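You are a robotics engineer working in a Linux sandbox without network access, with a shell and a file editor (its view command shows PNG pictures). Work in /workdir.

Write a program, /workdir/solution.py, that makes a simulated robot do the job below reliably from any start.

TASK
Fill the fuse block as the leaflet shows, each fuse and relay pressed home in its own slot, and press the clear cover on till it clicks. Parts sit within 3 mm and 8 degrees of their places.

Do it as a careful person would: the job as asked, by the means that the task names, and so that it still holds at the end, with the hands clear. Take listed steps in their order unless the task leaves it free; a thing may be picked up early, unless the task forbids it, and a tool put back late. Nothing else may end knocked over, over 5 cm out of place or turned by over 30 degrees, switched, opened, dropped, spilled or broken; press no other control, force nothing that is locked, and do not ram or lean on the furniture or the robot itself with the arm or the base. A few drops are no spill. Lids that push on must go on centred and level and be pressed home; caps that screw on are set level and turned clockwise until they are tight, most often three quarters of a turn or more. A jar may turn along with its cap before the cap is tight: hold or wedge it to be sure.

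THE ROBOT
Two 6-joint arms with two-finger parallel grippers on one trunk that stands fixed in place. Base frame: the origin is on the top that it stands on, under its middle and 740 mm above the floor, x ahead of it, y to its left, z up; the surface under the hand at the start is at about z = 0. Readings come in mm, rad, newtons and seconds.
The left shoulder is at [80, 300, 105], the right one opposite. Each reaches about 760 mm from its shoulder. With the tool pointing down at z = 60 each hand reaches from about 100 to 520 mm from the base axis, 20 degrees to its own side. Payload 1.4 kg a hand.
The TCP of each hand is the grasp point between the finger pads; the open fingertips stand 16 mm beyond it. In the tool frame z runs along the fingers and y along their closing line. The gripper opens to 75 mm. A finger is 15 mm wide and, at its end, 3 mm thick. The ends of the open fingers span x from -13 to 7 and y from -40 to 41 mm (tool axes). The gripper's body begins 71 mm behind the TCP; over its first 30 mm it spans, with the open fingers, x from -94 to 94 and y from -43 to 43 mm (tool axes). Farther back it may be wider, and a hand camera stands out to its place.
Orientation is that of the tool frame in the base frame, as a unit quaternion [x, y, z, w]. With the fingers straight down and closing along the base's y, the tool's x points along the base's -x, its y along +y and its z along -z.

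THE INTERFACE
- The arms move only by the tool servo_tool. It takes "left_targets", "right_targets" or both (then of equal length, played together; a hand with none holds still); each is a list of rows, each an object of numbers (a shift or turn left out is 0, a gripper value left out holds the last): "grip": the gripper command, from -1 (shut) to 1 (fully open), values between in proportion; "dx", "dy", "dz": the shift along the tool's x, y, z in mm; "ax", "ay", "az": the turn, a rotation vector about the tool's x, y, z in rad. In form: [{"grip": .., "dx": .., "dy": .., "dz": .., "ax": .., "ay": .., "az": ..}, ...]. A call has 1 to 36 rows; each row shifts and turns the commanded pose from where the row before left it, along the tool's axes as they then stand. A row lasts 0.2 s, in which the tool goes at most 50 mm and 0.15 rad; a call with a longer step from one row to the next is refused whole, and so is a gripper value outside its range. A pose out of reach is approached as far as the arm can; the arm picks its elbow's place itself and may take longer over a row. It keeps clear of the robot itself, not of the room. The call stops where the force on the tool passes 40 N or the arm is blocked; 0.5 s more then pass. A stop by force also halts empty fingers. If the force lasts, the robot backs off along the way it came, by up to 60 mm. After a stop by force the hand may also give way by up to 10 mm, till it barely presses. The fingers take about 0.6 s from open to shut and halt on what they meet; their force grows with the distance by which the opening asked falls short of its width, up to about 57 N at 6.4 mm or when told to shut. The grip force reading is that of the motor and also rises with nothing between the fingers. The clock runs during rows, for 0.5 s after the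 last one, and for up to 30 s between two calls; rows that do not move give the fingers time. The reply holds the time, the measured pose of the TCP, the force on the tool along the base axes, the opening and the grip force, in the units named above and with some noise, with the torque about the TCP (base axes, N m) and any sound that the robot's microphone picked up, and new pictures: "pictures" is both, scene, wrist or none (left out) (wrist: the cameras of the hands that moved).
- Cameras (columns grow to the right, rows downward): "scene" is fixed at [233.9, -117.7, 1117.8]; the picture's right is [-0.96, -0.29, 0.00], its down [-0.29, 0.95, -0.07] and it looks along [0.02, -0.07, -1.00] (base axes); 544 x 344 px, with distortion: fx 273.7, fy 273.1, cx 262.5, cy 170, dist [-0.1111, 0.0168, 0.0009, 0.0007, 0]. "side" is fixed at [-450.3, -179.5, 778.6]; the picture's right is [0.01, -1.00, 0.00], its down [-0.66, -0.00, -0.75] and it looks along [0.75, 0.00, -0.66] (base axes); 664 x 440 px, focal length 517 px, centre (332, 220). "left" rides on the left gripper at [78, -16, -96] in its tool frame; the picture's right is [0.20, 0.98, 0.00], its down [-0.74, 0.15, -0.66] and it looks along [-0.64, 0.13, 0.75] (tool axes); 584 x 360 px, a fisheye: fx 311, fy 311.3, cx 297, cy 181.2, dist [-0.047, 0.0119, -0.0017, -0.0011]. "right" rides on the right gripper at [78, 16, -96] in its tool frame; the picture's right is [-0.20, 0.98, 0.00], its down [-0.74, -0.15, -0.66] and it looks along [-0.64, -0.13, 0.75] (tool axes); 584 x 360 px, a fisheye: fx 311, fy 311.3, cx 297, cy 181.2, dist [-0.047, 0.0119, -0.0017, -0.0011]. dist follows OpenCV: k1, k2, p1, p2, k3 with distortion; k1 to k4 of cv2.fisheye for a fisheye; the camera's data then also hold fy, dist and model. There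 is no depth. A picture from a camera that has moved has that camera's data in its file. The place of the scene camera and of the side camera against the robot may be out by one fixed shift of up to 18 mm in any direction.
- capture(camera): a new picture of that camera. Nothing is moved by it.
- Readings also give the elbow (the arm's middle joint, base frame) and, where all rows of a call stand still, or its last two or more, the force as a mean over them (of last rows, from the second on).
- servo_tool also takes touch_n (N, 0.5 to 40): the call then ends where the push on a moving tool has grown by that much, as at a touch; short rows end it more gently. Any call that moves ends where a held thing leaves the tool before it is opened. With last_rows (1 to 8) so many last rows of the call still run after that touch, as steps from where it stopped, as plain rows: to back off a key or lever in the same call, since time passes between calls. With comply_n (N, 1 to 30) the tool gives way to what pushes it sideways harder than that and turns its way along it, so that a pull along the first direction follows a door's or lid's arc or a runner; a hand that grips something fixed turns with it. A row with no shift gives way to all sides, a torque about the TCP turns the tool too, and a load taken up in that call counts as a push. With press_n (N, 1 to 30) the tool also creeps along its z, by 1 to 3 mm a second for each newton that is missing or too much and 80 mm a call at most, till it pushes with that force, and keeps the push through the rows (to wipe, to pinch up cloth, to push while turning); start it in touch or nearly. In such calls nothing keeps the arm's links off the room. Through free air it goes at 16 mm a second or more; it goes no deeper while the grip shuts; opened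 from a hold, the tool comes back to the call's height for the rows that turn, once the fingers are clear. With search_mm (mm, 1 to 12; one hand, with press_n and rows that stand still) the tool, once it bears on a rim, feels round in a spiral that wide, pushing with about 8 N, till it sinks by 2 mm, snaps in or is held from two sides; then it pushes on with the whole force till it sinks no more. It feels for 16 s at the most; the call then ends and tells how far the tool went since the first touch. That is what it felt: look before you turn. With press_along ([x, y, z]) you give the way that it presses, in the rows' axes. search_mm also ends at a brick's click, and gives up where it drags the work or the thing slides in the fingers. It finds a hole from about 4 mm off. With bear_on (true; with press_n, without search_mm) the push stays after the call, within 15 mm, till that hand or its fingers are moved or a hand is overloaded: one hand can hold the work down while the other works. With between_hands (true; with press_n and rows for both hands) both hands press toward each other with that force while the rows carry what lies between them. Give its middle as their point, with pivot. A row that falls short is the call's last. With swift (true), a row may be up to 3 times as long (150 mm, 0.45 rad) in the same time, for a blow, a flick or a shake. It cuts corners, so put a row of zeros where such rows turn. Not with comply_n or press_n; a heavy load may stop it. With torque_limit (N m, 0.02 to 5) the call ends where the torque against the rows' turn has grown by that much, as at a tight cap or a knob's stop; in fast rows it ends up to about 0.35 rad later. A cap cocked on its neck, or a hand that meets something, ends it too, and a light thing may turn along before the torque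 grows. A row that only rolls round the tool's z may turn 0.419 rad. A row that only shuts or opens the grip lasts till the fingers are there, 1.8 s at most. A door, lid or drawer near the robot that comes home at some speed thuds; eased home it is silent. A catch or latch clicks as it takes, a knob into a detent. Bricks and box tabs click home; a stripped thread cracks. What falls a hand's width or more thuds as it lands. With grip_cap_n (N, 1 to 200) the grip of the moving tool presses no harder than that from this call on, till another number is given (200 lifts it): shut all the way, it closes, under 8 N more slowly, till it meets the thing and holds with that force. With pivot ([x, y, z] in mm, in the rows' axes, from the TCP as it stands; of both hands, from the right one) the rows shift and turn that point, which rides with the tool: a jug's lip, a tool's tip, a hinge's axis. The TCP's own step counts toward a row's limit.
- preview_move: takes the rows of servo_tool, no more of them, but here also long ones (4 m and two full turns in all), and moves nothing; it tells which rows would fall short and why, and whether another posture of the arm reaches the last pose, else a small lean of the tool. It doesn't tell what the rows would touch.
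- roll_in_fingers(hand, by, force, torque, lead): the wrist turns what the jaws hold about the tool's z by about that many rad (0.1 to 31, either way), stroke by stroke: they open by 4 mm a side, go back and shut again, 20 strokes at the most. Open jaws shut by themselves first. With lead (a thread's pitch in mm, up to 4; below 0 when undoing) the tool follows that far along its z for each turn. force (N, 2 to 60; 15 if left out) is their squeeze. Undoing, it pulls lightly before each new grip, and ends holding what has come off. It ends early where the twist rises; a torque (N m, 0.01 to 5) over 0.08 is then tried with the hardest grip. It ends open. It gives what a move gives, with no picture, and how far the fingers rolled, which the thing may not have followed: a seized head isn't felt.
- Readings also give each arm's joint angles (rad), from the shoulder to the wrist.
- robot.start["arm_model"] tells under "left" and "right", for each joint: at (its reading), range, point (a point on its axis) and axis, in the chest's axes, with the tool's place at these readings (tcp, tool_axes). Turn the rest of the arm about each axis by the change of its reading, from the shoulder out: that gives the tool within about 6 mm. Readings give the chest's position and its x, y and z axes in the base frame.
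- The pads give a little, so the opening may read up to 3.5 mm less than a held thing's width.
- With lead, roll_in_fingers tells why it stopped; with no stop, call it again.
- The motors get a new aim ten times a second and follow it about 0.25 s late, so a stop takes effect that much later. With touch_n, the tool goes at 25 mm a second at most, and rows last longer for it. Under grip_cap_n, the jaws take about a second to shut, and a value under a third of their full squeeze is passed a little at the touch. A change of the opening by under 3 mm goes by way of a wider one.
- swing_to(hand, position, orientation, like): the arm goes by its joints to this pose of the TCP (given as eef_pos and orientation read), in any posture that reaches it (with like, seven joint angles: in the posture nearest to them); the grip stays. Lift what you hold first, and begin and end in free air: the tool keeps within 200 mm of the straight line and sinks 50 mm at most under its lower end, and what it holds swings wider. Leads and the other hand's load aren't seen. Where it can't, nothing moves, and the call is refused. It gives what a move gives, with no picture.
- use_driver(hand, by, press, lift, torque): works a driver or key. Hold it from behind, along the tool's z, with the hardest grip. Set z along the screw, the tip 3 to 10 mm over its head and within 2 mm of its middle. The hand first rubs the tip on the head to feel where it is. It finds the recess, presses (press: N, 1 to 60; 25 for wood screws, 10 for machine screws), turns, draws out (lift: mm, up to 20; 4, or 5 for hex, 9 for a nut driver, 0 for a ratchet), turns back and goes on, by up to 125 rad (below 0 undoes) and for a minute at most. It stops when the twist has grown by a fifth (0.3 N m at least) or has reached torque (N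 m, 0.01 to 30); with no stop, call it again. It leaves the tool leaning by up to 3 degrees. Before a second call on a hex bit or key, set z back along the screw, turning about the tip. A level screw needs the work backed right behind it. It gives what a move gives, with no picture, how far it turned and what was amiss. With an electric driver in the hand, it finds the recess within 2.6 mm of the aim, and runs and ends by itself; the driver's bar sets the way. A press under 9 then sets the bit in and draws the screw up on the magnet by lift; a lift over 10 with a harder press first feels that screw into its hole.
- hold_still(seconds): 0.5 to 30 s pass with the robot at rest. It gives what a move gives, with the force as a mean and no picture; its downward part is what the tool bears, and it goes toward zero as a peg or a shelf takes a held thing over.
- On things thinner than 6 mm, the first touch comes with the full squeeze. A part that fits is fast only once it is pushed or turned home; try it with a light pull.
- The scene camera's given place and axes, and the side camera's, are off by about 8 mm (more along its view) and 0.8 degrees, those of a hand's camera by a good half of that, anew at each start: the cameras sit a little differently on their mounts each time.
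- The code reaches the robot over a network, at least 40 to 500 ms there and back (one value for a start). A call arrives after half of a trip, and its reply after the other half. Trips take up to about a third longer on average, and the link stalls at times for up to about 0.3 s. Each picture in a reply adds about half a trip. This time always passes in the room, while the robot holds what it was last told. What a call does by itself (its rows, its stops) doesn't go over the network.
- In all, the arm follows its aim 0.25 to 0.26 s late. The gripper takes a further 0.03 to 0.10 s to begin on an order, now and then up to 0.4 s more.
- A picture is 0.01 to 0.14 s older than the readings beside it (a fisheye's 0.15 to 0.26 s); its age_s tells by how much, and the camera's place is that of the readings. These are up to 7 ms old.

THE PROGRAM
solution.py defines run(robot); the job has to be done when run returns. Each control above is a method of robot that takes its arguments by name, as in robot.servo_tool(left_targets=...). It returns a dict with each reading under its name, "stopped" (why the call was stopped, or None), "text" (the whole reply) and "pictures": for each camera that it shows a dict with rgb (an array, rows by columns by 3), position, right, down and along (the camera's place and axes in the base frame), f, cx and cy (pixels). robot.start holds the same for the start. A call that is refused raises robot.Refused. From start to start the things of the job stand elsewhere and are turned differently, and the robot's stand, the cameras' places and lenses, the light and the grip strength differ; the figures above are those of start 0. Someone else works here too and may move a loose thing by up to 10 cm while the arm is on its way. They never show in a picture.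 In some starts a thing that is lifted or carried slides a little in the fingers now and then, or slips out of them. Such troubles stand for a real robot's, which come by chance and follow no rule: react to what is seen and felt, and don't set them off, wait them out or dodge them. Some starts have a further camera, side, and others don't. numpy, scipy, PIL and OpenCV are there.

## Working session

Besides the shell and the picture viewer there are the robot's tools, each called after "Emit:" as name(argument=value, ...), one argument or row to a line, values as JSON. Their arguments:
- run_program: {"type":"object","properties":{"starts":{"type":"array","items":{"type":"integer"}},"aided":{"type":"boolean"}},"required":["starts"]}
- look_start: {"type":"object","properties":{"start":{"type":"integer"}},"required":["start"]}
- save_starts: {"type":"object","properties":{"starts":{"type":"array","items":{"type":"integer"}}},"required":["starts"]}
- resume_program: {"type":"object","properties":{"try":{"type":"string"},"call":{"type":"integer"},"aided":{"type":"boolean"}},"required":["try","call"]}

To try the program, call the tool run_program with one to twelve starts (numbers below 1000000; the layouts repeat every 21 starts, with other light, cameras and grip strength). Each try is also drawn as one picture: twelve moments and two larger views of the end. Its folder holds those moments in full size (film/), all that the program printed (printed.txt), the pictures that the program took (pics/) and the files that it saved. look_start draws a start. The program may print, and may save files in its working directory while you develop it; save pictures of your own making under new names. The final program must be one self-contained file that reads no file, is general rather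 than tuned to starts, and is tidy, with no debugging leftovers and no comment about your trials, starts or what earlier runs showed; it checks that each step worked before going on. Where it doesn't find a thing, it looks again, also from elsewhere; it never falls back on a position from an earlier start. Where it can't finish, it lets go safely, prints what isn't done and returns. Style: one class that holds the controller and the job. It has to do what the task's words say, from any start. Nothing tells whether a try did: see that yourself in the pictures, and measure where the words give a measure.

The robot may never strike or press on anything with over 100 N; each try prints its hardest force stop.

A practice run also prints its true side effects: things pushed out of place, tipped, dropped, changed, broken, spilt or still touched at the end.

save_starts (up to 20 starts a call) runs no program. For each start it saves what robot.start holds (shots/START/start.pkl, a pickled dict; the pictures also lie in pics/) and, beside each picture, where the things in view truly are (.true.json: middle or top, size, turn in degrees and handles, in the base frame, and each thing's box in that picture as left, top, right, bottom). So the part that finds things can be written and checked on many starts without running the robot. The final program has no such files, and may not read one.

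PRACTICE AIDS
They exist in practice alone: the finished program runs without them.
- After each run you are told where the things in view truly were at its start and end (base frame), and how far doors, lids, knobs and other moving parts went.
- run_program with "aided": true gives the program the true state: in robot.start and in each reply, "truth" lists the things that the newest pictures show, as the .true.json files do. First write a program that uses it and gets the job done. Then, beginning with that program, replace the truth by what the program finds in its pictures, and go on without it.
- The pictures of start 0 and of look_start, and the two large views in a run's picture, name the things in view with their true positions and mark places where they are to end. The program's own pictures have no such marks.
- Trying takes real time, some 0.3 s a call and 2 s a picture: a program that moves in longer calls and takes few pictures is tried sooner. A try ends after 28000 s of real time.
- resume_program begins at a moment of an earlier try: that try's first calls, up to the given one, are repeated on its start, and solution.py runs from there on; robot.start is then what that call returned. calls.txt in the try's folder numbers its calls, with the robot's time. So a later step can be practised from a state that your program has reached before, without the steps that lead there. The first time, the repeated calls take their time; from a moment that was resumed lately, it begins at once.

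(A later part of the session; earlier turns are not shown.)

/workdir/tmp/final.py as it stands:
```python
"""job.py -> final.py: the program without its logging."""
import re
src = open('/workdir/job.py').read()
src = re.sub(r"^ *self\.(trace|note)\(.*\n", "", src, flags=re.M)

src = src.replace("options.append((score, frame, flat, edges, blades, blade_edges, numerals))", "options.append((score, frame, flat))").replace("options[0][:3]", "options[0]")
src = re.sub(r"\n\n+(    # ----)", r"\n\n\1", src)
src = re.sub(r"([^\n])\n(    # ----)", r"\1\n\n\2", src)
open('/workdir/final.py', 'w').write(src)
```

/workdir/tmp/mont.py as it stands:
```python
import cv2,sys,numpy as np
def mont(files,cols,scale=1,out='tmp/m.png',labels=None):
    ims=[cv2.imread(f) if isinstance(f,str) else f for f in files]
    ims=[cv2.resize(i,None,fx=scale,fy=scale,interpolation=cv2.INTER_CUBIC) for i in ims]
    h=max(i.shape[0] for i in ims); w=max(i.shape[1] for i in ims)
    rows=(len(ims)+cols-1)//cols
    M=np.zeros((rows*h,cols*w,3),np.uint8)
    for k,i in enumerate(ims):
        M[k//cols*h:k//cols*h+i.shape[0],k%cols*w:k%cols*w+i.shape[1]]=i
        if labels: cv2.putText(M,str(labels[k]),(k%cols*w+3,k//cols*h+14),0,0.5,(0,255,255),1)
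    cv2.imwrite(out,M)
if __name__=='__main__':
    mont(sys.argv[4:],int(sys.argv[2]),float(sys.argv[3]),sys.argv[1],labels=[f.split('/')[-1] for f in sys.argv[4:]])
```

View /workdir/tmp/ends050.png

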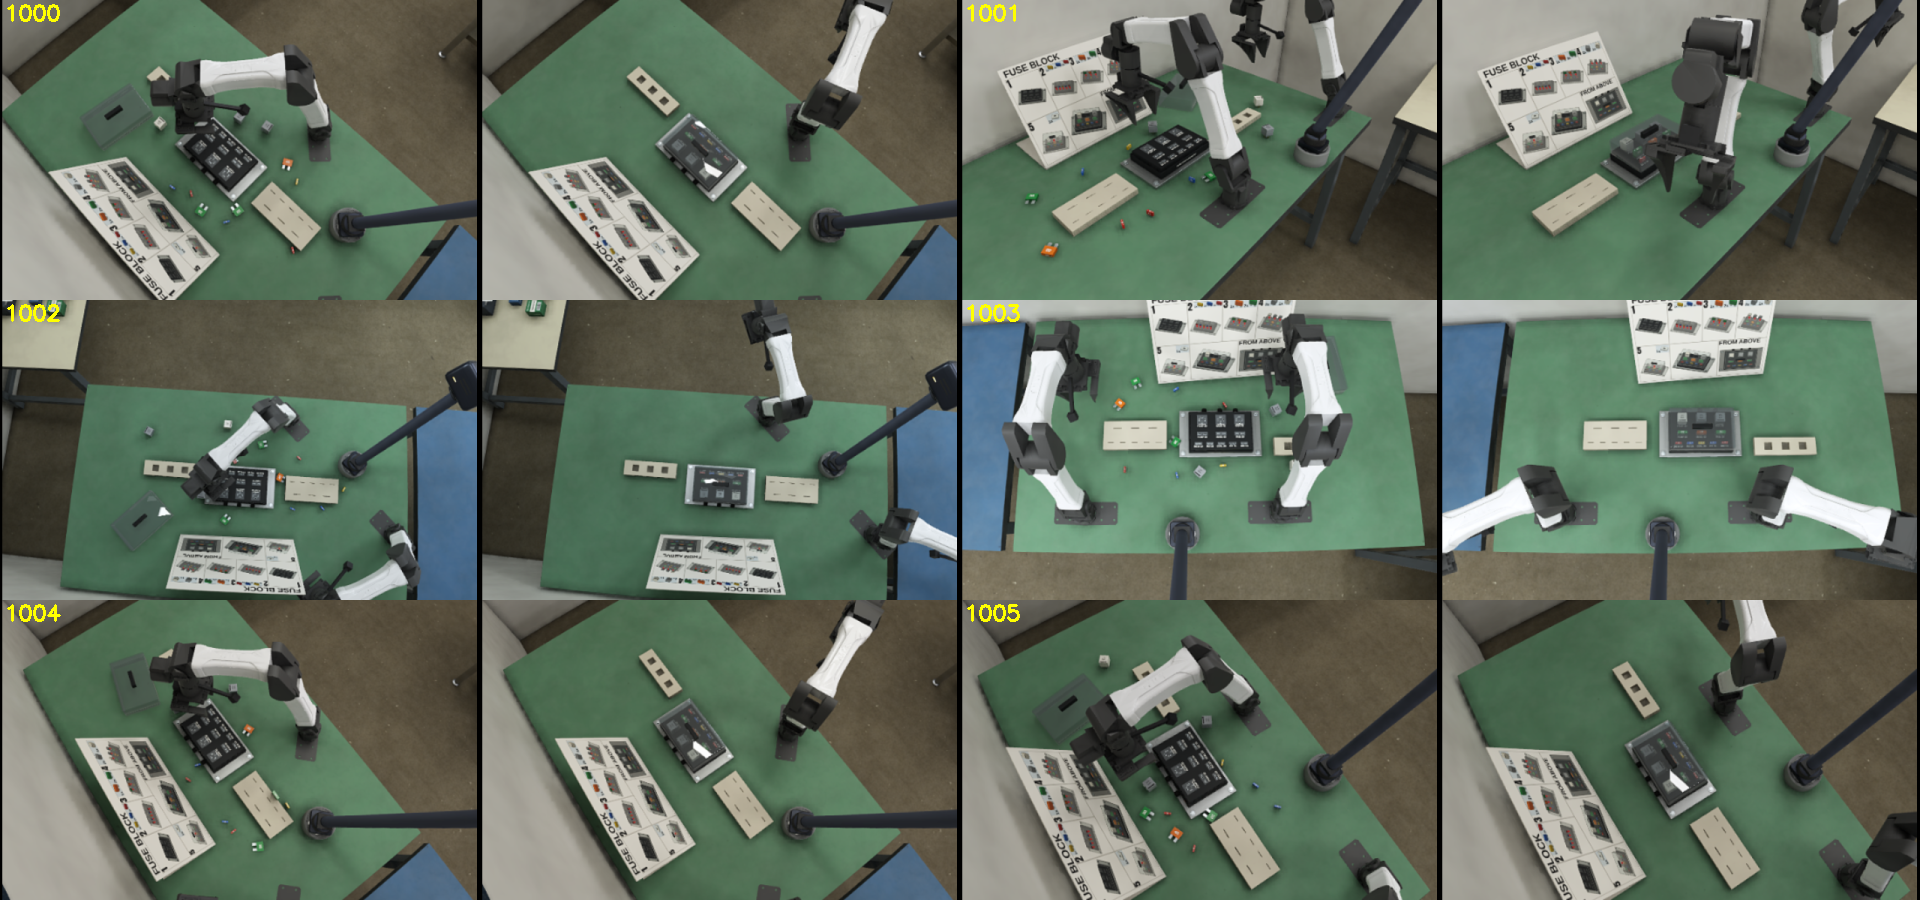

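```bash
cd /workdir; cmp solution.py final.py && echo same; wc -l solution.py; ls runs | tail -20; cat tmp/ends.py
```

```text
same
2177 solution.py
046_start76
047_start52
047_start64
047_start66
047_start71
047_start76
047_start77
048_start82
048_start85
048_start86
048_start89
048_start93
048_start94
049_start89
050_start1000
050_start1001
050_start1002
050_start1003
050_start1004
050_start1005
import sys,glob,cv2,numpy as np
rows=[]
for d in sys.argv[2:]:
    f=sorted(glob.glob(d+'/film/*.png')); a,b=cv2.imread(f[0]),cv2.imread(f[-1])
    a,b=(cv2.resize(x,(480,300),interpolation=cv2.INTER_AREA) for x in (a,b)); cv2.putText(a,d.split('start')[-1],(4,20),0,.7,(0,255,255),2)
    rows.append(np.hstack([a,b]))
if len(rows)%2: rows.append(rows[0]*0)
cv2.imwrite(sys.argv[1],np.vstack([np.hstack(rows[i:i+2]) for i in range(0,len(rows),2)]))
print(cv2.imread(f[0]).shape)
```

Emit:
run_program(
  starts=[1006,1007,1008,1009,1010,1011],
)

```text
start 1006: the program ran to its end; ended at 920 s after 474 calls; force stops 0; side effects: none; picture: runs/051_start1006/film.png
truly, at the start (base frame, mm): red small fuse middle [400.0, -89.0, 10.0], turned -106.0 degrees; blue small fuse middle [346.0, -8.0, 10.0], turned -32.0 degrees; yellow small fuse middle [389.0, -122.0, 10.0], turned 171.0 degrees; blue small fuse middle [395.0, 0.0, 10.0], turned -96.0 degrees; red small fuse middle [187.0, 138.0, 10.0], turned -44.0 degrees; green maxi fuse middle [396.0, -263.0, 5.0], turned -119.0 degrees; orange maxi fuse middle [179.0, 46.0, 5.0], turned -132.0 degrees; green maxi fuse middle [147.0, -230.0, 5.0], turned -93.0 degrees; white cube relay middle [275.0, -322.0, 19.0], turned -173.0 degrees; grey cube relay middle [122.0, -103.0, 19.0], turned 88.0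 degrees; grey cube relay middle [374.0, -226.0, 14.0], turned 37.0 degrees; clear fuse cover middle [387.0, -479.0, 33.0], turned -12.0 degrees; leaflet middle [548.0, -157.0, 133.0], turned -86.0 degrees; relay holder middle [215.0, -440.0, 9.0], turned -90.0 degrees; fuse holder middle [255.0, 100.0, 9.0], turned -90.0 degrees
truly, at the end (base frame, mm): red small fuse middle [219.0, -240.0, 47.0], turned -90.0 degrees; blue small fuse middle [219.0, -205.0, 47.0], turned -90.0 degrees; yellow small fuse middle [219.0, -170.0, 47.0], turned 90.0 degrees; blue small fuse middle [219.0, -135.0, 47.0], turned -90.0 degrees; red small fuse middle [219.0, -100.0, 47.0], turned -90.0 degrees; green maxi fuse middle [250.0, -112.0, 49.0], turned 90.0 degrees; orange maxi fuse middle [250.0, -170.0, 48.0], turned 90.0 degrees; green maxi fuse middle [250.0, -228.0, 49.0], turned 90.0 degrees; white cube relay middle [295.0, -112.0, 52.0], turned -90.0 degrees; grey cube relay middle [295.0, -228.0, 52.0], turned -90.0 degrees; grey cube relay middle [295.0, -170.0, 52.0], turned -90.0 degrees; clear fuse cover middle [260.0, -170.0, 66.0], turned 90.0 degrees; relay holder middle [215.0, -440.0, 9.0], turned -90.0 degrees
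green maxi: it does not lie as thought
All parts are home and the cover is on.

start 1007: the program ran to its end; ended at 1112 s after 466 calls; force stops 2, the hardest at 40 N; side effects: none; picture: runs/051_start1007/film.png
truly, at the start (base frame, mm): red small fuse middle [161.0, 110.0, 10.0], turned -2.0 degrees; blue small fuse middle [499.0, -163.0, 10.0], turned 115.0 degrees; yellow small fuse middle [190.0, -191.0, 10.0], turned -119.0 degrees; blue small fuse middle [397.0, -83.0, 10.0], turned -72.0 degrees; red small fuse middle [325.0, -313.0, 3.0], turned 133.0 degrees; green maxi fuse middle [485.0, -104.0, 5.0], turned 78.0 degrees; orange maxi fuse middle [347.0, -47.0, 5.0], turned -67.0 degrees; green maxi fuse middle [422.0, -132.0, 5.0], turned 70.0 degrees; white cube relay middle [483.0, -511.0, 19.0], turned -51.0 degrees; grey cube relay middle [421.0, -438.0, 19.0], turned 16.0 degrees; grey cube relay middle [553.0, -383.0, 19.0], turned -55.0 degrees; clear fuse cover middle [655.0, -331.0, 33.0], turned -50.0 degrees; relay holder middle [534.0, -442.0, 9.0], turned -45.0 degrees; fuse holder middle [180.0, -32.0, 9.0], turned -45.0 degrees; leaflet middle [593.0, -1.0, 133.0], turned -45.0 degrees
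truly, at the end (base frame, mm): red small fuse middle [297.0, -199.0, 48.0], turned -45.0 degrees; blue small fuse middle [321.0, -224.0, 47.0], turned 135.0 degrees; yellow small fuse middle [346.0, -248.0, 47.0], turned -45.0 degrees; blue small fuse middle [371.0, -273.0, 47.0], turned -45.0 degrees; green maxi fuse middle [327.0, -185.0, 48.0], turned 135.0 degrees; orange maxi fuse middle [368.0, -226.0, 48.0], turned 135.0 degrees; green maxi fuse middle [409.0, -267.0, 48.0], turned 135.0 degrees; white cube relay middle [359.0, -153.0, 52.0], turned -45.0 degrees; grey cube relay middle [441.0, -235.0, 52.0], turned -45.0 degrees; grey cube relay middle [400.0, -194.0, 52.0], turned -45.0 degrees; clear fuse cover middle [375.0, -219.0, 66.0], turned 135.0 degrees
All parts are home and the cover is on.

start 1008: the program ran to its end; ended at 946 s after 465 calls; force stops 0; side effects: none; picture: runs/051_start1008/film.png
truly, at the start (base frame, mm): red small fuse middle [351.0, -4.0, 10.0], turned 166.0 degrees; blue small fuse middle [410.0, -51.0, 10.0], turned 127.0 degrees; yellow small fuse middle [109.0, 120.0, 10.0], turned -11.0 degrees; blue small fuse middle [218.0, -35.0, 10.0], turned 105.0 degrees; red small fuse middle [346.0, -56.0, 10.0], turned -127.0 degrees; green maxi fuse middle [280.0, -16.0, 16.0], turned 142.0 degrees; orange maxi fuse middle [180.0, 248.0, 5.0], turned 61.0 degrees; green maxi fuse middle [113.0, -166.0, 5.0], turned -154.0 degrees; white cube relay middle [289.0, -320.0, 19.0], turned -96.0 degrees; grey cube relay middle [338.0, -428.0, 19.0], turned 160.0 degrees; grey cube relay middle [599.0, -407.0, 19.0], turned 155.0 degrees; clear fuse cover middle [539.0, -246.0, 33.0], turned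 -25.0 degrees; relay holder middle [463.0, -371.0, 9.0], turned -45.0 degrees; leaflet middle [512.0, 83.0, 133.0], turned -47.0 degrees; fuse holder middle [110.0, 39.0, 9.0], turned -45.0 degrees
truly, at the end (base frame, mm): red small fuse middle [226.0, -128.0, 47.0], turned 135.0 degrees; blue small fuse middle [250.0, -153.0, 47.0], turned 135.0 degrees; yellow small fuse middle [275.0, -178.0, 47.0], turned -45.0 degrees; blue small fuse middle [300.0, -202.0, 47.0], turned -45.0 degrees; red small fuse middle [325.0, -227.0, 47.0], turned 135.0 degrees; green maxi fuse middle [338.0, -197.0, 48.0], turned 135.0 degrees; orange maxi fuse middle [297.0, -155.0, 48.0], turned 135.0 degrees; green maxi fuse middle [256.0, -114.0, 48.0], turned 135.0 degrees; white cube relay middle [288.0, -83.0, 52.0], turned -45.0 degrees; grey cube relay middle [370.0, -165.0, 52.0], turned -45.0 degrees; grey cube relay middle [329.0, -124.0, 52.0], turned -45.0 degrees; clear fuse cover middle [304.0, -148.0, 66.0], turned -45.0 degrees
green maxi: it does not lie as thought
green maxi: it does not lie as thought
green maxi: it does not lie as thought
All parts are home and the cover is on.

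start 1009: the program ran to its end; ended at 1202 s after 553 calls; force stops 0; side effects: none; picture: runs/051_start1009/film.png
truly, at the start (base frame, mm): red small fuse middle [188.0, 159.0, 10.0], turned 19.0 degrees; blue small fuse middle [136.0, -272.0, 10.0], turned 159.0 degrees; yellow small fuse middle [341.0, 185.0, 10.0], turned 144.0 degrees; blue small fuse middle [155.0, -121.0, 10.0], turned 144.0 degrees; red small fuse middle [132.0, 28.0, 10.0], turned 9.0 degrees; green maxi fuse middle [104.0, -107.0, 5.0], turned 39.0 degrees; orange maxi fuse middle [377.0, 120.0, 5.0], turned 39.0 degrees; green maxi fuse middle [403.0, -4.0, 5.0], turned 134.0 degrees; white cube relay middle [310.0, -540.0, 19.0], turned 36.0 degrees; grey cube relay middle [381.0, -116.0, 19.0], turned -143.0 degrees; grey cube relay middle [373.0, -306.0, 19.0], turned 18.0 degrees; clear fuse cover middle [436.0, -454.0, 33.0], turned -104.0 degrees; relay holder middle [215.0, -440.0, 9.0], turned -90.0 degrees; fuse holder middle [255.0, 100.0, 9.0], turned -90.0 degrees; leaflet middle [565.0, -78.0, 133.0], turned -91.0 degrees
truly, at the end (base frame, mm): red small fuse middle [219.0, -100.0, 47.0], turned -90.0 degrees; blue small fuse middle [219.0, -135.0, 47.0], turned 90.0 degrees; yellow small fuse middle [219.0, -170.0, 47.0], turned 90.0 degrees; blue small fuse middle [219.0, -205.0, 47.0], turned 90.0 degrees; red small fuse middle [219.0, -240.0, 47.0], turned -90.0 degrees; green maxi fuse middle [250.0, -228.0, 49.0], turned -90.0 degrees; orange maxi fuse middle [250.0, -170.0, 48.0], turned 90.0 degrees; green maxi fuse middle [250.0, -112.0, 48.0], turned 90.0 degrees; white cube relay middle [295.0, -112.0, 52.0], turned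 -90.0 degrees; grey cube relay middle [295.0, -228.0, 52.0], turned -89.0 degrees; grey cube relay middle [295.0, -170.0, 52.0], turned -89.0 degrees; clear fuse cover middle [260.0, -170.0, 66.0], turned 90.0 degrees; relay holder middle [215.0, -440.0, 9.0], turned -90.0 degrees
blue small: the arm was stopped on its way
blue small: it does not lie as thought
green maxi: it is not between the fingers
All parts are home and the cover is on.

start 1010: the program ran to its end; ended at 192 s after 65 calls; force stops 0; side effects: none; picture: runs/051_start1010/film.png
truly, at the start (base frame, mm): red small fuse middle [188.0, -44.0, 10.0], turned 115.0 degrees; blue small fuse middle [462.0, -69.0, 10.0], turned 36.0 degrees; yellow small fuse middle [208.0, -186.0, 10.0], turned -161.0 degrees; blue small fuse middle [429.0, -89.0, 10.0], turned -123.0 degrees; red small fuse middle [225.0, -109.0, 7.0], turned -177.0 degrees; green maxi fuse middle [423.0, 87.0, 5.0], turned -160.0 degrees; orange maxi fuse middle [282.0, 226.0, 5.0], turned 21.0 degrees; green maxi fuse middle [395.0, 23.0, 5.0], turned -14.0 degrees; white cube relay middle [120.0, -442.0, 19.0], turned -150.0 degrees; grey cube relay middle [167.0, -213.0, 19.0], turned 143.0 degrees; grey cube relay middle [287.0, -623.0, 19.0], turned -152.0 degrees; clear fuse cover middle [418.0, -576.0, 33.0], turned 100.0 degrees; leaflet middle [621.0, -227.0, 133.0], turned -89.0 degrees; relay holder middle [265.0, -490.0, 9.0], turned -90.0 degrees; fuse holder middle [305.0, 50.0, 9.0], turned -90.0 degrees
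truly, at the end (base frame, mm): red small fuse middle [188.0, -44.0, 10.0], turned 115.0 degrees; blue small fuse middle [462.0, -69.0, 10.0], turned 36.0 degrees; yellow small fuse middle [208.0, -186.0, 10.0], turned -161.0 degrees; blue small fuse middle [429.0, -89.0, 10.0], turned -123.0 degrees; red small fuse middle [225.0, -109.0, 7.0], turned -177.0 degrees; green maxi fuse middle [423.0, 87.0, 5.0], turned -160.0 degrees; orange maxi fuse middle [282.0, 226.0, 5.0], turned 21.0 degrees; green maxi fuse middle [395.0, 23.0, 5.0], turned -14.0 degrees; white cube relay middle [120.0, -442.0, 19.0], turned -150.0 degrees; grey cube relay middle [167.0, -213.0, 19.0], turned 143.0 degrees; grey cube relay middle [287.0, -623.0, 19.0], turned -152.0 degrees; clear fuse cover middle [418.0, -576.0, 33.0], turned 100.0 degrees; fuse holder middle [305.0, 50.0, 9.0], turned -90.0 degrees; relay holder middle [265.0, -490.0, 9.0], turned -90.0 degrees; leaflet middle [621.0, -227.0, 133.0], turned -89.0 degrees
Stopped: the right hand could not be calibrated on the block
Not done: red small, blue small, yellow small, blue small, red small, green maxi, orange maxi, green maxi, white relay, grey relay, grey relay, black cover

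start 1011: the program ran to its end; ended at 1023 s after 522 calls; force stops 0; side effects: none; picture: runs/051_start1011/film.png
truly, at the start (base frame, mm): red small fuse middle [295.0, 46.0, 10.0], turned -110.0 degrees; blue small fuse middle [527.0, -206.0, 3.0], turned -143.0 degrees; yellow small fuse middle [76.0, -56.0, 3.0], turned -126.0 degrees; blue small fuse middle [231.0, 11.0, 10.0], turned -14.0 degrees; red small fuse middle [308.0, -39.0, 10.0], turned 87.0 degrees; green maxi fuse middle [413.0, -87.0, 5.0], turned 131.0 degrees; orange maxi fuse middle [349.0, -16.0, 5.0], turned 138.0 degrees; green maxi fuse middle [105.0, -63.0, 5.0], turned -52.0 degrees; white cube relay middle [562.0, -270.0, 19.0], turned 59.0 degrees; grey cube relay middle [472.0, -140.0, 19.0], turned -11.0 degrees; grey cube relay middle [349.0, -376.0, 19.0], turned 20.0 degrees; clear fuse cover middle [691.0, -374.0, 33.0], turned -27.0 degrees; relay holder middle [534.0, -442.0, 9.0], turned -45.0 degrees; fuse holder middle [180.0, -32.0, 9.0], turned -45.0 degrees; leaflet middle [548.0, 1.0, 133.0], turned -47.0 degrees
truly, at the end (base frame, mm): red small fuse middle [296.0, -198.0, 47.0], turned -45.0 degrees; blue small fuse middle [370.0, -273.0, 47.0], turned -45.0 degrees; yellow small fuse middle [346.0, -248.0, 47.0], turned 135.0 degrees; blue small fuse middle [321.0, -224.0, 48.0], turned -45.0 degrees; red small fuse middle [395.0, -298.0, 47.0], turned 135.0 degrees; green maxi fuse middle [327.0, -185.0, 49.0], turned 135.0 degrees; orange maxi fuse middle [368.0, -226.0, 48.0], turned 135.0 degrees; green maxi fuse middle [409.0, -267.0, 48.0], turned 135.0 degrees; white cube relay middle [359.0, -153.0, 52.0], turned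 -45.0 degrees; grey cube relay middle [400.0, -195.0, 52.0], turned -45.0 degrees; grey cube relay middle [441.0, -236.0, 52.0], turned -45.0 degrees; clear fuse cover middle [375.0, -219.0, 66.0], turned -45.0 degrees
All parts are home and the cover is on.
```

```bash
cd /workdir; ls runs/051_start1010 runs/051_start1010/pics | head -120; cat runs/051_start1010/calls.txt | cut -c1-200 | head -80; cat src/c_calib.py
```

```text
runs/051_start1010:
calls.txt
film
film.png
pics
printed.txt
solution.py

runs/051_start1010/pics:
000_left.json
000_left.png
000_right.json
000_right.png
000_scene.json
000_scene.png
000_side.json
000_side.png
008_right.json
008_right.png
011_right.json
011_right.png
014_right.json
014_right.png
018_right.json
018_right.png
021_right.json
021_right.png
024_right.json
024_right.png
026_right.json
026_right.png
029_right.json
029_right.png
032_right.json
032_right.png
034_right.json
034_right.png
037_right.json
037_right.png
040_right.json
040_right.png
043_right.json
043_right.png
046_right.json
046_right.png
049_right.json
049_right.png
052_right.json
052_right.png
055_right.json
055_right.png
058_right.json
058_right.png
060_right.json
060_right.png
063_right.json
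063_right.png
066_right.json
066_right.png
069_right.json
069_right.png
071_right.json
071_right.png
074_right.json
074_right.png
076_right.json
076_right.png
079_right.json
079_right.png
081_right.json
081_right.png
084_right.json
084_right.png
086_right.json
086_right.png
089_right.json
089_right.png
1 4.7 s servo_tool
2 7.0 s servo_tool
3 11.5 s servo_tool
4 12.8 s servo_tool
5 15.4 s servo_tool
6 16.5 s servo_tool
7 20.4 s servo_tool
8 21.5 s servo_tool
9 29.9 s servo_tool
10 31.0 s servo_tool
11 39.5 s servo_tool
12 40.6 s servo_tool
13 41.8 s servo_tool
14 45.1 s servo_tool
15 46.2 s servo_tool
16 52.7 s servo_tool
17 53.8 s servo_tool
18 57.3 s servo_tool
19 58.4 s servo_tool
20 61.7 s servo_tool
21 62.8 s servo_tool
22 65.7 s servo_tool
23 66.8 s servo_tool
24 69.9 s servo_tool
25 71.0 s servo_tool
26 75.2 s servo_tool
27 76.3 s servo_tool
28 80.8 s servo_tool
29 81.9 s servo_tool
30 86.4 s servo_tool
31 87.5 s servo_tool
32 91.1 s servo_tool
33 92.2 s servo_tool
34 97.5 s servo_tool
35 98.6 s servo_tool
36 104.2 s servo_tool
37 105.3 s servo_tool
38 113.7 s servo_tool
39 114.8 s servo_tool
40 122.2 s servo_tool
41 123.3 s servo_tool
42 127.6 s servo_tool
43 128.7 s servo_tool
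44 132.4 s servo_tool
45 133.5 s servo_tool
46 137.0 s servo_tool
47 138.1 s servo_tool
48 145.4 s servo_tool
49 146.5 s servo_tool
50 150.5 s servo_tool
51 151.6 s servo_tool
52 155.1 s servo_tool
53 156.2 s servo_tool
54 160.2 s servo_tool
55 161.3 s servo_tool
56 164.9 s servo_tool
57 166.0 s servo_tool
58 169.8 s servo_tool
59 170.9 s servo_tool
60 178.5 s servo_tool
61 179.6 s servo_tool
62 185.7 s servo_tool
63 186.8 s servo_tool
64 190.7 s servo_tool
65 191.8 s servo_tool
    # ---- Pictures ----

    @staticmethod
    def make_view(picture):
        left, _, right = np.linalg.svd(np.stack([picture[key] for key in ("right", "down", "along")], 1))
        rgb = np.asarray(picture["rgb"], np.float32)
        return Record(rgb=rgb, grey=cv2.cvtColor(rgb, cv2.COLOR_RGB2GRAY),
                      pose=pose(picture["position"], left @ right),
                      focal=np.array([picture["f"], picture.get("fy", picture["f"])]),
                      centre=np.array([picture["cx"], picture["cy"]]),
                      dist=np.r_[picture.get("dist", ()), np.zeros(5)], fisheye=picture.get("model") == "fisheye",
                      arm=None, free=np.ones(rgb.shape[:2], np.float32), paints={}, maps={})

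    def look(self, arm):
        """A view from a hand's camera, taken at rest, with its true pose and the gripper masked out."""
        self.send(arm, [], still=1, pictures="wrist")
        view = self.make_view(self.reply["pictures"][arm.name])
        view.arm, view.joints, view.opening = arm, arm.joints, self.width(arm)
        view.pose = self.camera(arm, view.joints)
        self.mask_gripper(view)
        self.balance(view, self.block)
        return view

    def mask_gripper(self, view):
        arm = view.arm
        camera = arm.mount @ nudge(arm.mount_error)
        hidden = np.zeros(view.grey.shape, np.uint8)
        pieces = [np.array([(x, side * (view.opening / 2 + y), z) for z, back, thickness in pair
                            for x in (back, FINGER_FRONT) for y in (-0.5, thickness)])
                  for side in (-1, 1) for pair in zip(FINGER_PROFILE, FINGER_PROFILE[1:])]
        pieces += [corners((-98, y, -95), (9, y + 13, -55)) for y in range(-65, 65, 13)]
        for piece in pieces:
            cv2.fillConvexPoly(hidden, cv2.convexHull(np.round(project(view, piece, camera)).astype(np.int32)), 1)
        reach = 3 if arm.calibrated else 41
        lit = cv2.circle(np.zeros_like(hidden), np.round(view.centre).astype(int), round(view.focal[0]), 1, -1)
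        view.free = (lit > cv2.dilate(hidden, np.ones((reach, reach), np.uint8))).astype(np.float32)

    def viewpoint(self, arm, target, distance, axes, up=0.25):
        """The posture that shows a target from a distance, `up` rad from the picture's middle, or None."""
        sight = axes @ arm.mount[:3, :3] @ (0, -np.sin(up), np.cos(up))
        joints = self.joints_for(arm, pose(target - distance * sight - axes @ arm.mount[:3, 3], axes), 0.06)
        if joints is None or sight[2] > -0.4:
            return None
        hand = np.vstack([self.hand_points(arm, FULL_OPENING), arm.load])
        return joints if self.room(arm, joints, self.furniture(), hand) > (12 if arm.calibrated else 35) else None

    # ---- The block, and calibrating the arms on it ----

    @staticmethod
    def draw_face():
        """The block's face as its sockets are printed, and the patches of it that can be matched."""
        points = grid(MAP_SIZE, 4 * MAP_SCALE)
        face, patches = np.full(points.shape[:2], 22, np.float32), []

        def paint(x, y, width, depth, grey):
            face[np.ix_(np.abs(points[:, 0, 1] - y) < depth / 2, np.abs(points[0, :, 0] - x) < width / 2)] = grey

        for kind, _, x, y in PLAN:
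            (width, depth), slots = SOCKETS[kind]
            paint(x, y, width, depth, 60)
            for dx, dy, wide, deep in slots:
                paint(x + dx, y + dy, wide + 2.4, deep + 2.4, 130)
                paint(x + dx, y + dy, wide, deep, 19)
            if kind == "relay":
                paint(x, y - 14.4, 22.2, 2.2, 175)
            patches.append((x, y + 1.5, width + 6, depth + 3))
        face = cv2.resize(face, None, fx=0.25, fy=0.25, interpolation=cv2.INTER_AREA)
        return cv2.GaussianBlur(face, (0, 0), 1.5), patches

    def learn_labels(self, views):
        """Adds the printed labels to the face, so that it is known with the sockets filled."""
        points = apply(self.block, grid(MAP_SIZE, MAP_SCALE))
        total, weights = self.face * 1e-9, 1e-9
        for view in views:
            pixels = project(view, points, self.block @ view.in_block)
            sight = apply(self.block, view.in_block[:3, 3]) - points
            distance = np.linalg.norm(sight, axis=-1)
            weight = (sample(view.free, pixels) > 0.999) * (sight[..., 2] / distance * (150 / distance) ** 2) ** 3
            total, weights = total + weight * sample(view.grey, pixels), weights + weight
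        self.face = (total / weights).astype(np.float32)
        self.face_patches += [(x + dx, y - SOCKETS[kind][0][1] / 2 - 4.7, 15, 9)
                              for kind, _, x, y in PLAN for dx in (-7.5, 7.5)]

    def search_block(self, view, middle, reach, yaws):
        """Score and pose of the best match of the whole block within reach of a place."""
        scale = 0.5
        points = grid(PLATE_SIZE, scale)
        template = np.zeros(points.shape[:2], np.float32)
        inside = (np.abs(points[..., :2]) < np.array(FACE_SIZE) / 2).all(-1)
        face = cv2.GaussianBlur(self.face, (0, 0), 4)
        template[inside] = sample(face, (points[inside][:, :2] + np.array(MAP_SIZE) / 2) * MAP_SCALE)
        for kind, _, x, y in PLAN:
            template[(np.abs(points[..., :2] - (x, y - SOCKETS[kind][0][1] / 2 - 5)) < (13, 2.5)).all(-1)] = 100
        template[~inside] = 80
        template = cv2.GaussianBlur(template, (0, 0), 1)[4:-4, 13:-13]
        area = grid(np.array(template.shape[::-1]) / scale + 2 * reach, scale)
        best = (-1.0, None)
        for yaw in yaws:
            frame = pose((*middle[:2], FACE_Z), turn(Z * yaw))
            pixels = project(view, apply(frame, area))
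            image, free = sample(view.rgb, pixels).min(-1), sample(view.free, pixels)
            level = np.percentile(image[free > 0.5], 60) if free.max() > 0.5 else 1
            image = np.where(free > 0.5, np.minimum(image, 1.3 * level), 0.5 * level).astype(np.float32)
            score, offset = best_match(cv2.GaussianBlur(image, (0, 0), 0.7), template)
            if score > best[0]:
                best = (score, frame @ pose((*offset / scale, 0)))
        return best

    def match_patch(self, view, camera, patch, reach):
        """How well a patch of the face shows near its place, and at which pixel; camera is in the block's frame."""
        middle = np.r_[patch[:2], 0]
        points = grid(patch[2:], MAP_SCALE) + middle
        template = sample(self.face, (points[..., :2] + np.array(MAP_SIZE) / 2) * MAP_SCALE - 0.5)
        window = grid((np.array(template.shape[::-1]) + 2 * round(reach * MAP_SCALE)) / MAP_SCALE, MAP_SCALE)
        score, offset = best_match(sample(view.grey, project(view, window + middle, camera)), template)
        shift = np.r_[offset / MAP_SCALE, 0]
        free = sample(view.free, project(view, points[::3, ::3] + shift, camera)).min() > 0.5
        return score * free, project(view, middle + shift, camera)

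    def sight_block(self, view, block, reaches, doubt):
        """Fits the camera's pose in the block's frame to the printed face; False if too little of it shows.

        doubt tells by how many mm the camera may be from where it is thought to be.
        """
        camera = thought = inverse(block) @ view.pose
        usual = doubt * np.repeat((1, 0.005), 3)
        for reach in reaches:
            points, pixels = [], []
            for patch in self.face_patches:
                score, pixel = self.match_patch(view, camera, patch, reach)
                if score > 0.7:
                    points.append((*patch[:2], 0))
                    pixels.append(pixel)
            if len(points) < 4 or np.linalg.svd(points - np.mean(points, 0))[1][1] < min(doubt - 5, 15):
                return False

            def misses(values):
                return np.r_[(project(view, points, thought @ nudge(values)) - pixels).ravel(), 0.2 * values / usual]

            fit = least_squares(misses, difference(thought, camera), loss="cauchy", f_scale=0.5, x_scale=usual)
            camera = thought @ nudge(fit.x)
        if np.median(np.abs(fit.fun[:-6])) > 0.3:
            return False
        view.patches = len(points)
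        view.in_block, view.spread = camera, 0.2 ** 2 * np.linalg.inv(fit.jac.T @ fit.jac)
        return True

    def seen_block(self, view, block):
        """The block's pose as a view shows it, which takes up what the calibration missed; else the pose given."""
        return view.pose @ inverse(view.in_block) if self.sight_block(view, block, (5, 1.5), 1.5) else block

    def find_fingertips(self, arm):
        """The open fingertips, in the tool frame and as pixels: their edges are in all the sightings."""
        lens, camera = arm.sightings[0], arm.mount @ nudge(arm.mount_error)
        slope = [np.linalg.norm(np.gradient(view.rgb, axis=(0, 1)), axis=(0, 3)) for view in arm.sightings]
        image = np.mean([np.sqrt(each) for each in slope], 0) ** 2
        tips = []
        for side in (-1, 1):
            mark = np.array([FINGER_FRONT, side * FULL_OPENING / 2, 16])
            pixel = project(lens, mark, camera)
            outline = np.array([(x, side * (FULL_OPENING / 2 + y), z) for z, back, thickness in FINGER_PROFILE[:4]
                                for x in (back, FINGER_FRONT) for y in (0, thickness - 1)])
            spots = (project(lens, outline, camera) - pixel + (20, 10)) * 4 - 0.5
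            hull = cv2.convexHull(np.round(spots).astype(np.int32))
            template = cv2.polylines(np.zeros((160, 160), np.float32), [hull], True, 1.0, 3)
            template = cv2.GaussianBlur(cv2.resize(template, (40, 40), interpolation=cv2.INTER_AREA), (0, 0), 0.9)
            window = sample(image, pixel + (0, 10) + grid((110, 110), 1)[..., :2])
            score, offset = best_match(window, template)
            if score > 0.5:
                tips.append((mark, pixel + offset))
        return tips

    def adjust(self, arm, tips=()):
        """Fits the arm's stand, joint zeros and camera mount to its sightings; the worker also places the block."""
        block, leads = self.block, arm is self.worker
        usual = np.r_[np.array([100, 100, 0.2]) * (1 if leads else 1e-6),
                      np.array([0.4, 0.7, 0.7, 1.5, 1.5, 2.5]) * DEG,
                      np.full(3, 4.0), np.full(3, 0.6 * DEG),
                      np.full(2, 1e-4 if leads else 12), 3, DEG, DEG]
        weights = []
        for view in arm.sightings:
            here = self.camera(arm, view.joints)
            play = slopes(lambda joints: difference(here, self.camera(arm, joints)), view.joints)
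            play = play * DEG * np.array([0.06, 0.04, 0.04, 0.06, 0.05, 0.06])
            weights.append(np.linalg.cholesky(np.linalg.inv(view.spread + play @ play.T)).T)

        def misses(scaled):
            place, arm.offsets, arm.mount_error, arm.stand_error = np.split(scaled * usual, (3, 9, 15))
            self.block = block @ pose((*place[:2], 0), turn(Z * place[2]))
            arm.stand = pose(arm.base) @ nudge(np.r_[arm.stand_error, 0])
            result = [weight @ difference(self.camera(arm, view.joints), self.block @ view.in_block)
                      for view, weight in zip(arm.sightings, weights)]
            result += [(project(arm.sightings[0], mark, arm.mount @ nudge(arm.mount_error)) - pixel) / 0.5
                       for mark, pixel in tips]
            return np.concatenate(result + [scaled])

        start = np.r_[np.zeros(3), arm.offsets, arm.mount_error, arm.stand_error] / usual
        fit = least_squares(misses, start, loss="soft_l1", f_scale=2.0, max_nfev=30)
        return np.sqrt(np.mean(misses(fit.x) ** 2))

    def calibration_posture(self, arm, used):
        """The posture showing the block that differs most from those used so far."""
        options = []
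        outward = heading(self.block[:3, 3] - arm.base)
        for _ in range(1500):
            axes = downward(outward + self.random.uniform(-2.0, 2.0), self.random.uniform(-0.5, 0.7),
                            self.random.uniform(-0.7, 0.7))
            joints = self.viewpoint(arm, self.block[:3, 3], self.random.uniform(170, 330), axes, 0.3)
            if joints is not None and apply(inverse(self.block), self.camera(arm, joints)[:3, 3])[2] > 120:
                options.append(joints)
            if len(options) == 40:
                break
        if not options:
            raise Setback("the %s hand cannot look at the block" % arm.name)
        if not used:
            return min(options, key=lambda joints: self.camera(arm, joints)[2, 2] + abs(joints[5]) / 3)
        return max(options, key=lambda joints: np.linalg.norm((used - joints) * (2, 2, 2, 2, 1.5, 0.8), axis=1).min())

    def calibrate(self, arm, wanted=10):
        """Looks at the block from many sides, to learn where the hand truly is for what its joints read."""
        self.set_opening(arm, FULL_OPENING)
        used = []
        for _ in range(3 * wanted):
            used.append(self.calibration_posture(arm, used))
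            try:
                self.travel(arm, used[-1], still=1)
            except Setback:
                continue
            view = self.look(arm)
            yaw = heading(self.block[:, 0])
            wide = len(arm.sightings) < 2
            _, block = self.search_block(view, self.block[:3, 3], 70 if wide else 20,
                                         yaw + DEG * (np.arange(-9, 10, 1.5) if wide else np.arange(-2, 3, 2)))
            if not self.sight_block(view, block, (7, 7, 3, 1.5), 30) or view.patches < len(self.face_patches) / 3:
                continue
            arm.sightings.append(view)
            tips = self.find_fingertips(arm) if len(arm.sightings) >= 4 else ()
            arm.calibrated = self.adjust(arm, tips) < 2 and len(tips) == 2
            if arm.calibrated and len(arm.sightings) >= wanted:
                return
        if not arm.calibrated:
            raise Setback("the %s hand could not be calibrated on the block" % arm.name)
```

View /workdir/runs/051_start1010/film.png

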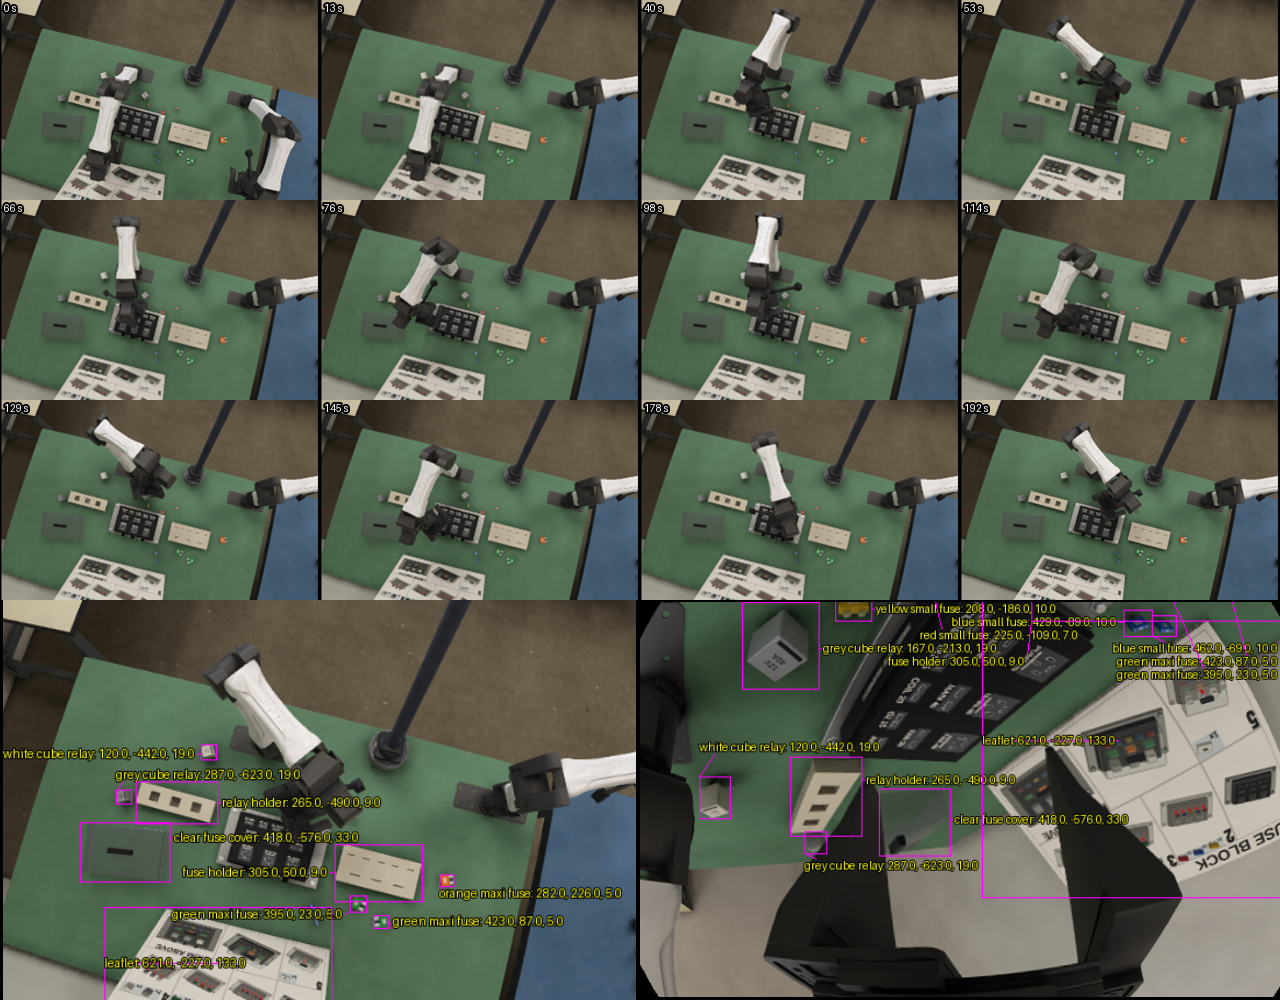

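```bash
cd /workdir; python3 tmp/mont.py tmp/m.png 3 0.8 $(ls runs/051_start1010/pics/*_right.png | head -12); cat runs/051_start1010/pics/011_right.json; cat tmp/t_dbg.py; cat tmp/inline.py; ls tmp | head -150
```

```text
{"position": [106.0, -115.4, 173.4], "right": [0.6113, 0.5721, 0.5469], "down": [-0.1588, -0.5884, 0.7928], "along": [0.7753, -0.5715, -0.2689], "f": 311.0, "cx": 297.0, "cy": 181.2, "fy": 311.3, "dist": [-0.047, 0.0119, -0.0017, -0.0011], "model": "fisheye", "age_s": 0.171}import sys; sys.path.insert(0,'/workdir')
from devutil import *
def load(run,n):
    d,n=pickle.load(open('/workdir/runs/%s/state_%d.pkl'%(run,n),'rb')); j=FuseBlockJob.__new__(FuseBlockJob); j.failed_grips=[]; vars(j).update(d); j.trace=lambda *a:None
    return j
def why(j,arm,tool,width,solids):
    q=j.joints_for(arm,tool)
    if q is None: return 'no ik %s'%solve_joints(arm.stand,tool)
    if j.joints_for(arm,shifted(tool,45*Z)) is None: return 'no rise'
    hand=j.hand_points(arm,width+5); g=j.gaps(arm,q,[],hand); d=distance_to_solids(apply(tool,hand),solids); c=distance_to_solids(apply(tool,j.hand_points(arm,width)[:2*len(FINGER)]),solids)
    need=np.full(len(g),4.); need[:len(hand)]=np.linalg.norm((hand-TIP)*(1,0,1),axis=1)*.035-.8; k=(g-need).argmin(); k2=(d-need[:len(hand)]).argmin()
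    return 'q %s self %.1f at %s | things %.1f at %s | closed %.1f -> %s'%(q,(g-need)[k],hand[k] if k<len(hand) else k-len(hand),(d-need[:len(hand)])[k2],hand[k2],c.min(),j.opening_for(arm,tool,width,solids))
if __name__=='__main__':
    j=load('047_start64',553); print(j.shyness,j.failed_grips,j.block[:3,3],j.worker.stand[:3,3])
    p=[p for p in j.parts if p.kind=='maxi' and p.frame[2,2]>.9 and not p.home][0]; slot=j.slots[7]; solids=j.obstacles(p)
    for seat in j.seats(slot):
        for g in j.square_grips(p,p.frame,seat):
            if slant(p.frame@g.pick)<36*DEG and round(slant(p.frame@g.pick)/DEG)%10==0:
                t=seat.frame@g.grip; print('xyz'[np.abs(g.axes[:,1]).argmax()],round(slant(t)/DEG),t[:3,2],'PICK',j.opening_for(j.worker,p.frame@g.pick,g.width,solids),'PLACE',why(j,j.worker,t,g.width,solids))
"""job.py + logging -> one file"""
import re
job=open('/workdir/job.py').read().replace('def run(robot):\n    FuseBlockJob(robot).run()\n','')
du=open('/workdir/devutil.py').read().replace("; sys.path[:0]=['/workdir','/workdir/tmp']",'').replace('from job import *\nimport job\n','')
du=re.sub(r'def all_truth.*?\n\n','',du,flags=re.S)
mo=open('/workdir/tmp/mont.py').read().split("if __name__")[0]
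d3=open('/workdir/dev3.py').read().split('import traceback\n',1)[1]
open('/workdir/solution.py','w').write(job+du+mo+'import traceback\n'+d3+'\nrun=whole\n')
__pycache__
a.txt
b.txt
ba.pkl
ba.py
ba2.py
bl.pkl
boundary.npy
cases.pkl
col.py
cov.pkl
crops.py
data.py
ed1.py
ed2.py
ed3.py
ed4.py
ends.py
ends050.png
face.py
final.py
fits.pkl
grip.py
hgt.py
inline.py
kin.py
kin2.py
leaf.py
lint.py
list.py
m.png
m1.png
m2.png
mkcases.py
mkworlds.py
mont.py
o.txt
obs.pkl
obs.py
p1.py
p1.txt
p2.txt
pecks.sh
pick.py
plan.txt
plan_after.txt
plan_before.txt
prev.pkl
r0.txt
r1.txt
r2.txt
rect.py
ref.pkl
sub.py
t_12.py
t_bias.py
t_blk.py
t_block.py
t_c.py
t_cal.py
t_cal2.py
t_cases.py
t_cov.py
t_cov2.py
t_cov3.py
t_cover.py
t_cover2.py
t_cream.py
t_d2.py
t_dbg.py
t_ev.py
t_find.py
t_fit.py
t_h2.py
t_held.py
t_hold.py
t_hover.py
t_leaf.py
t_log.py
t_look.py
t_map.py
t_mask.py
t_odd.py
t_one.py
t_park.py
t_peck.py
t_plan.py
t_plan2.py
t_prev.py
t_prev2.py
t_probe.py
t_probe2.py
t_probe3.py
t_rand.py
t_rand2.py
t_rel.py
t_rel2.py
t_res.py
t_res2.py
t_show.py
t_single.py
t_slots.py
t_stripe.py
t_survey.py
t_tip.py
t_tip2.py
t_wall.py
t_wall2.py
t_white.py
tip.py
v1.png
views.pkl
white.txt
wire.py
worlds.pkl
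```

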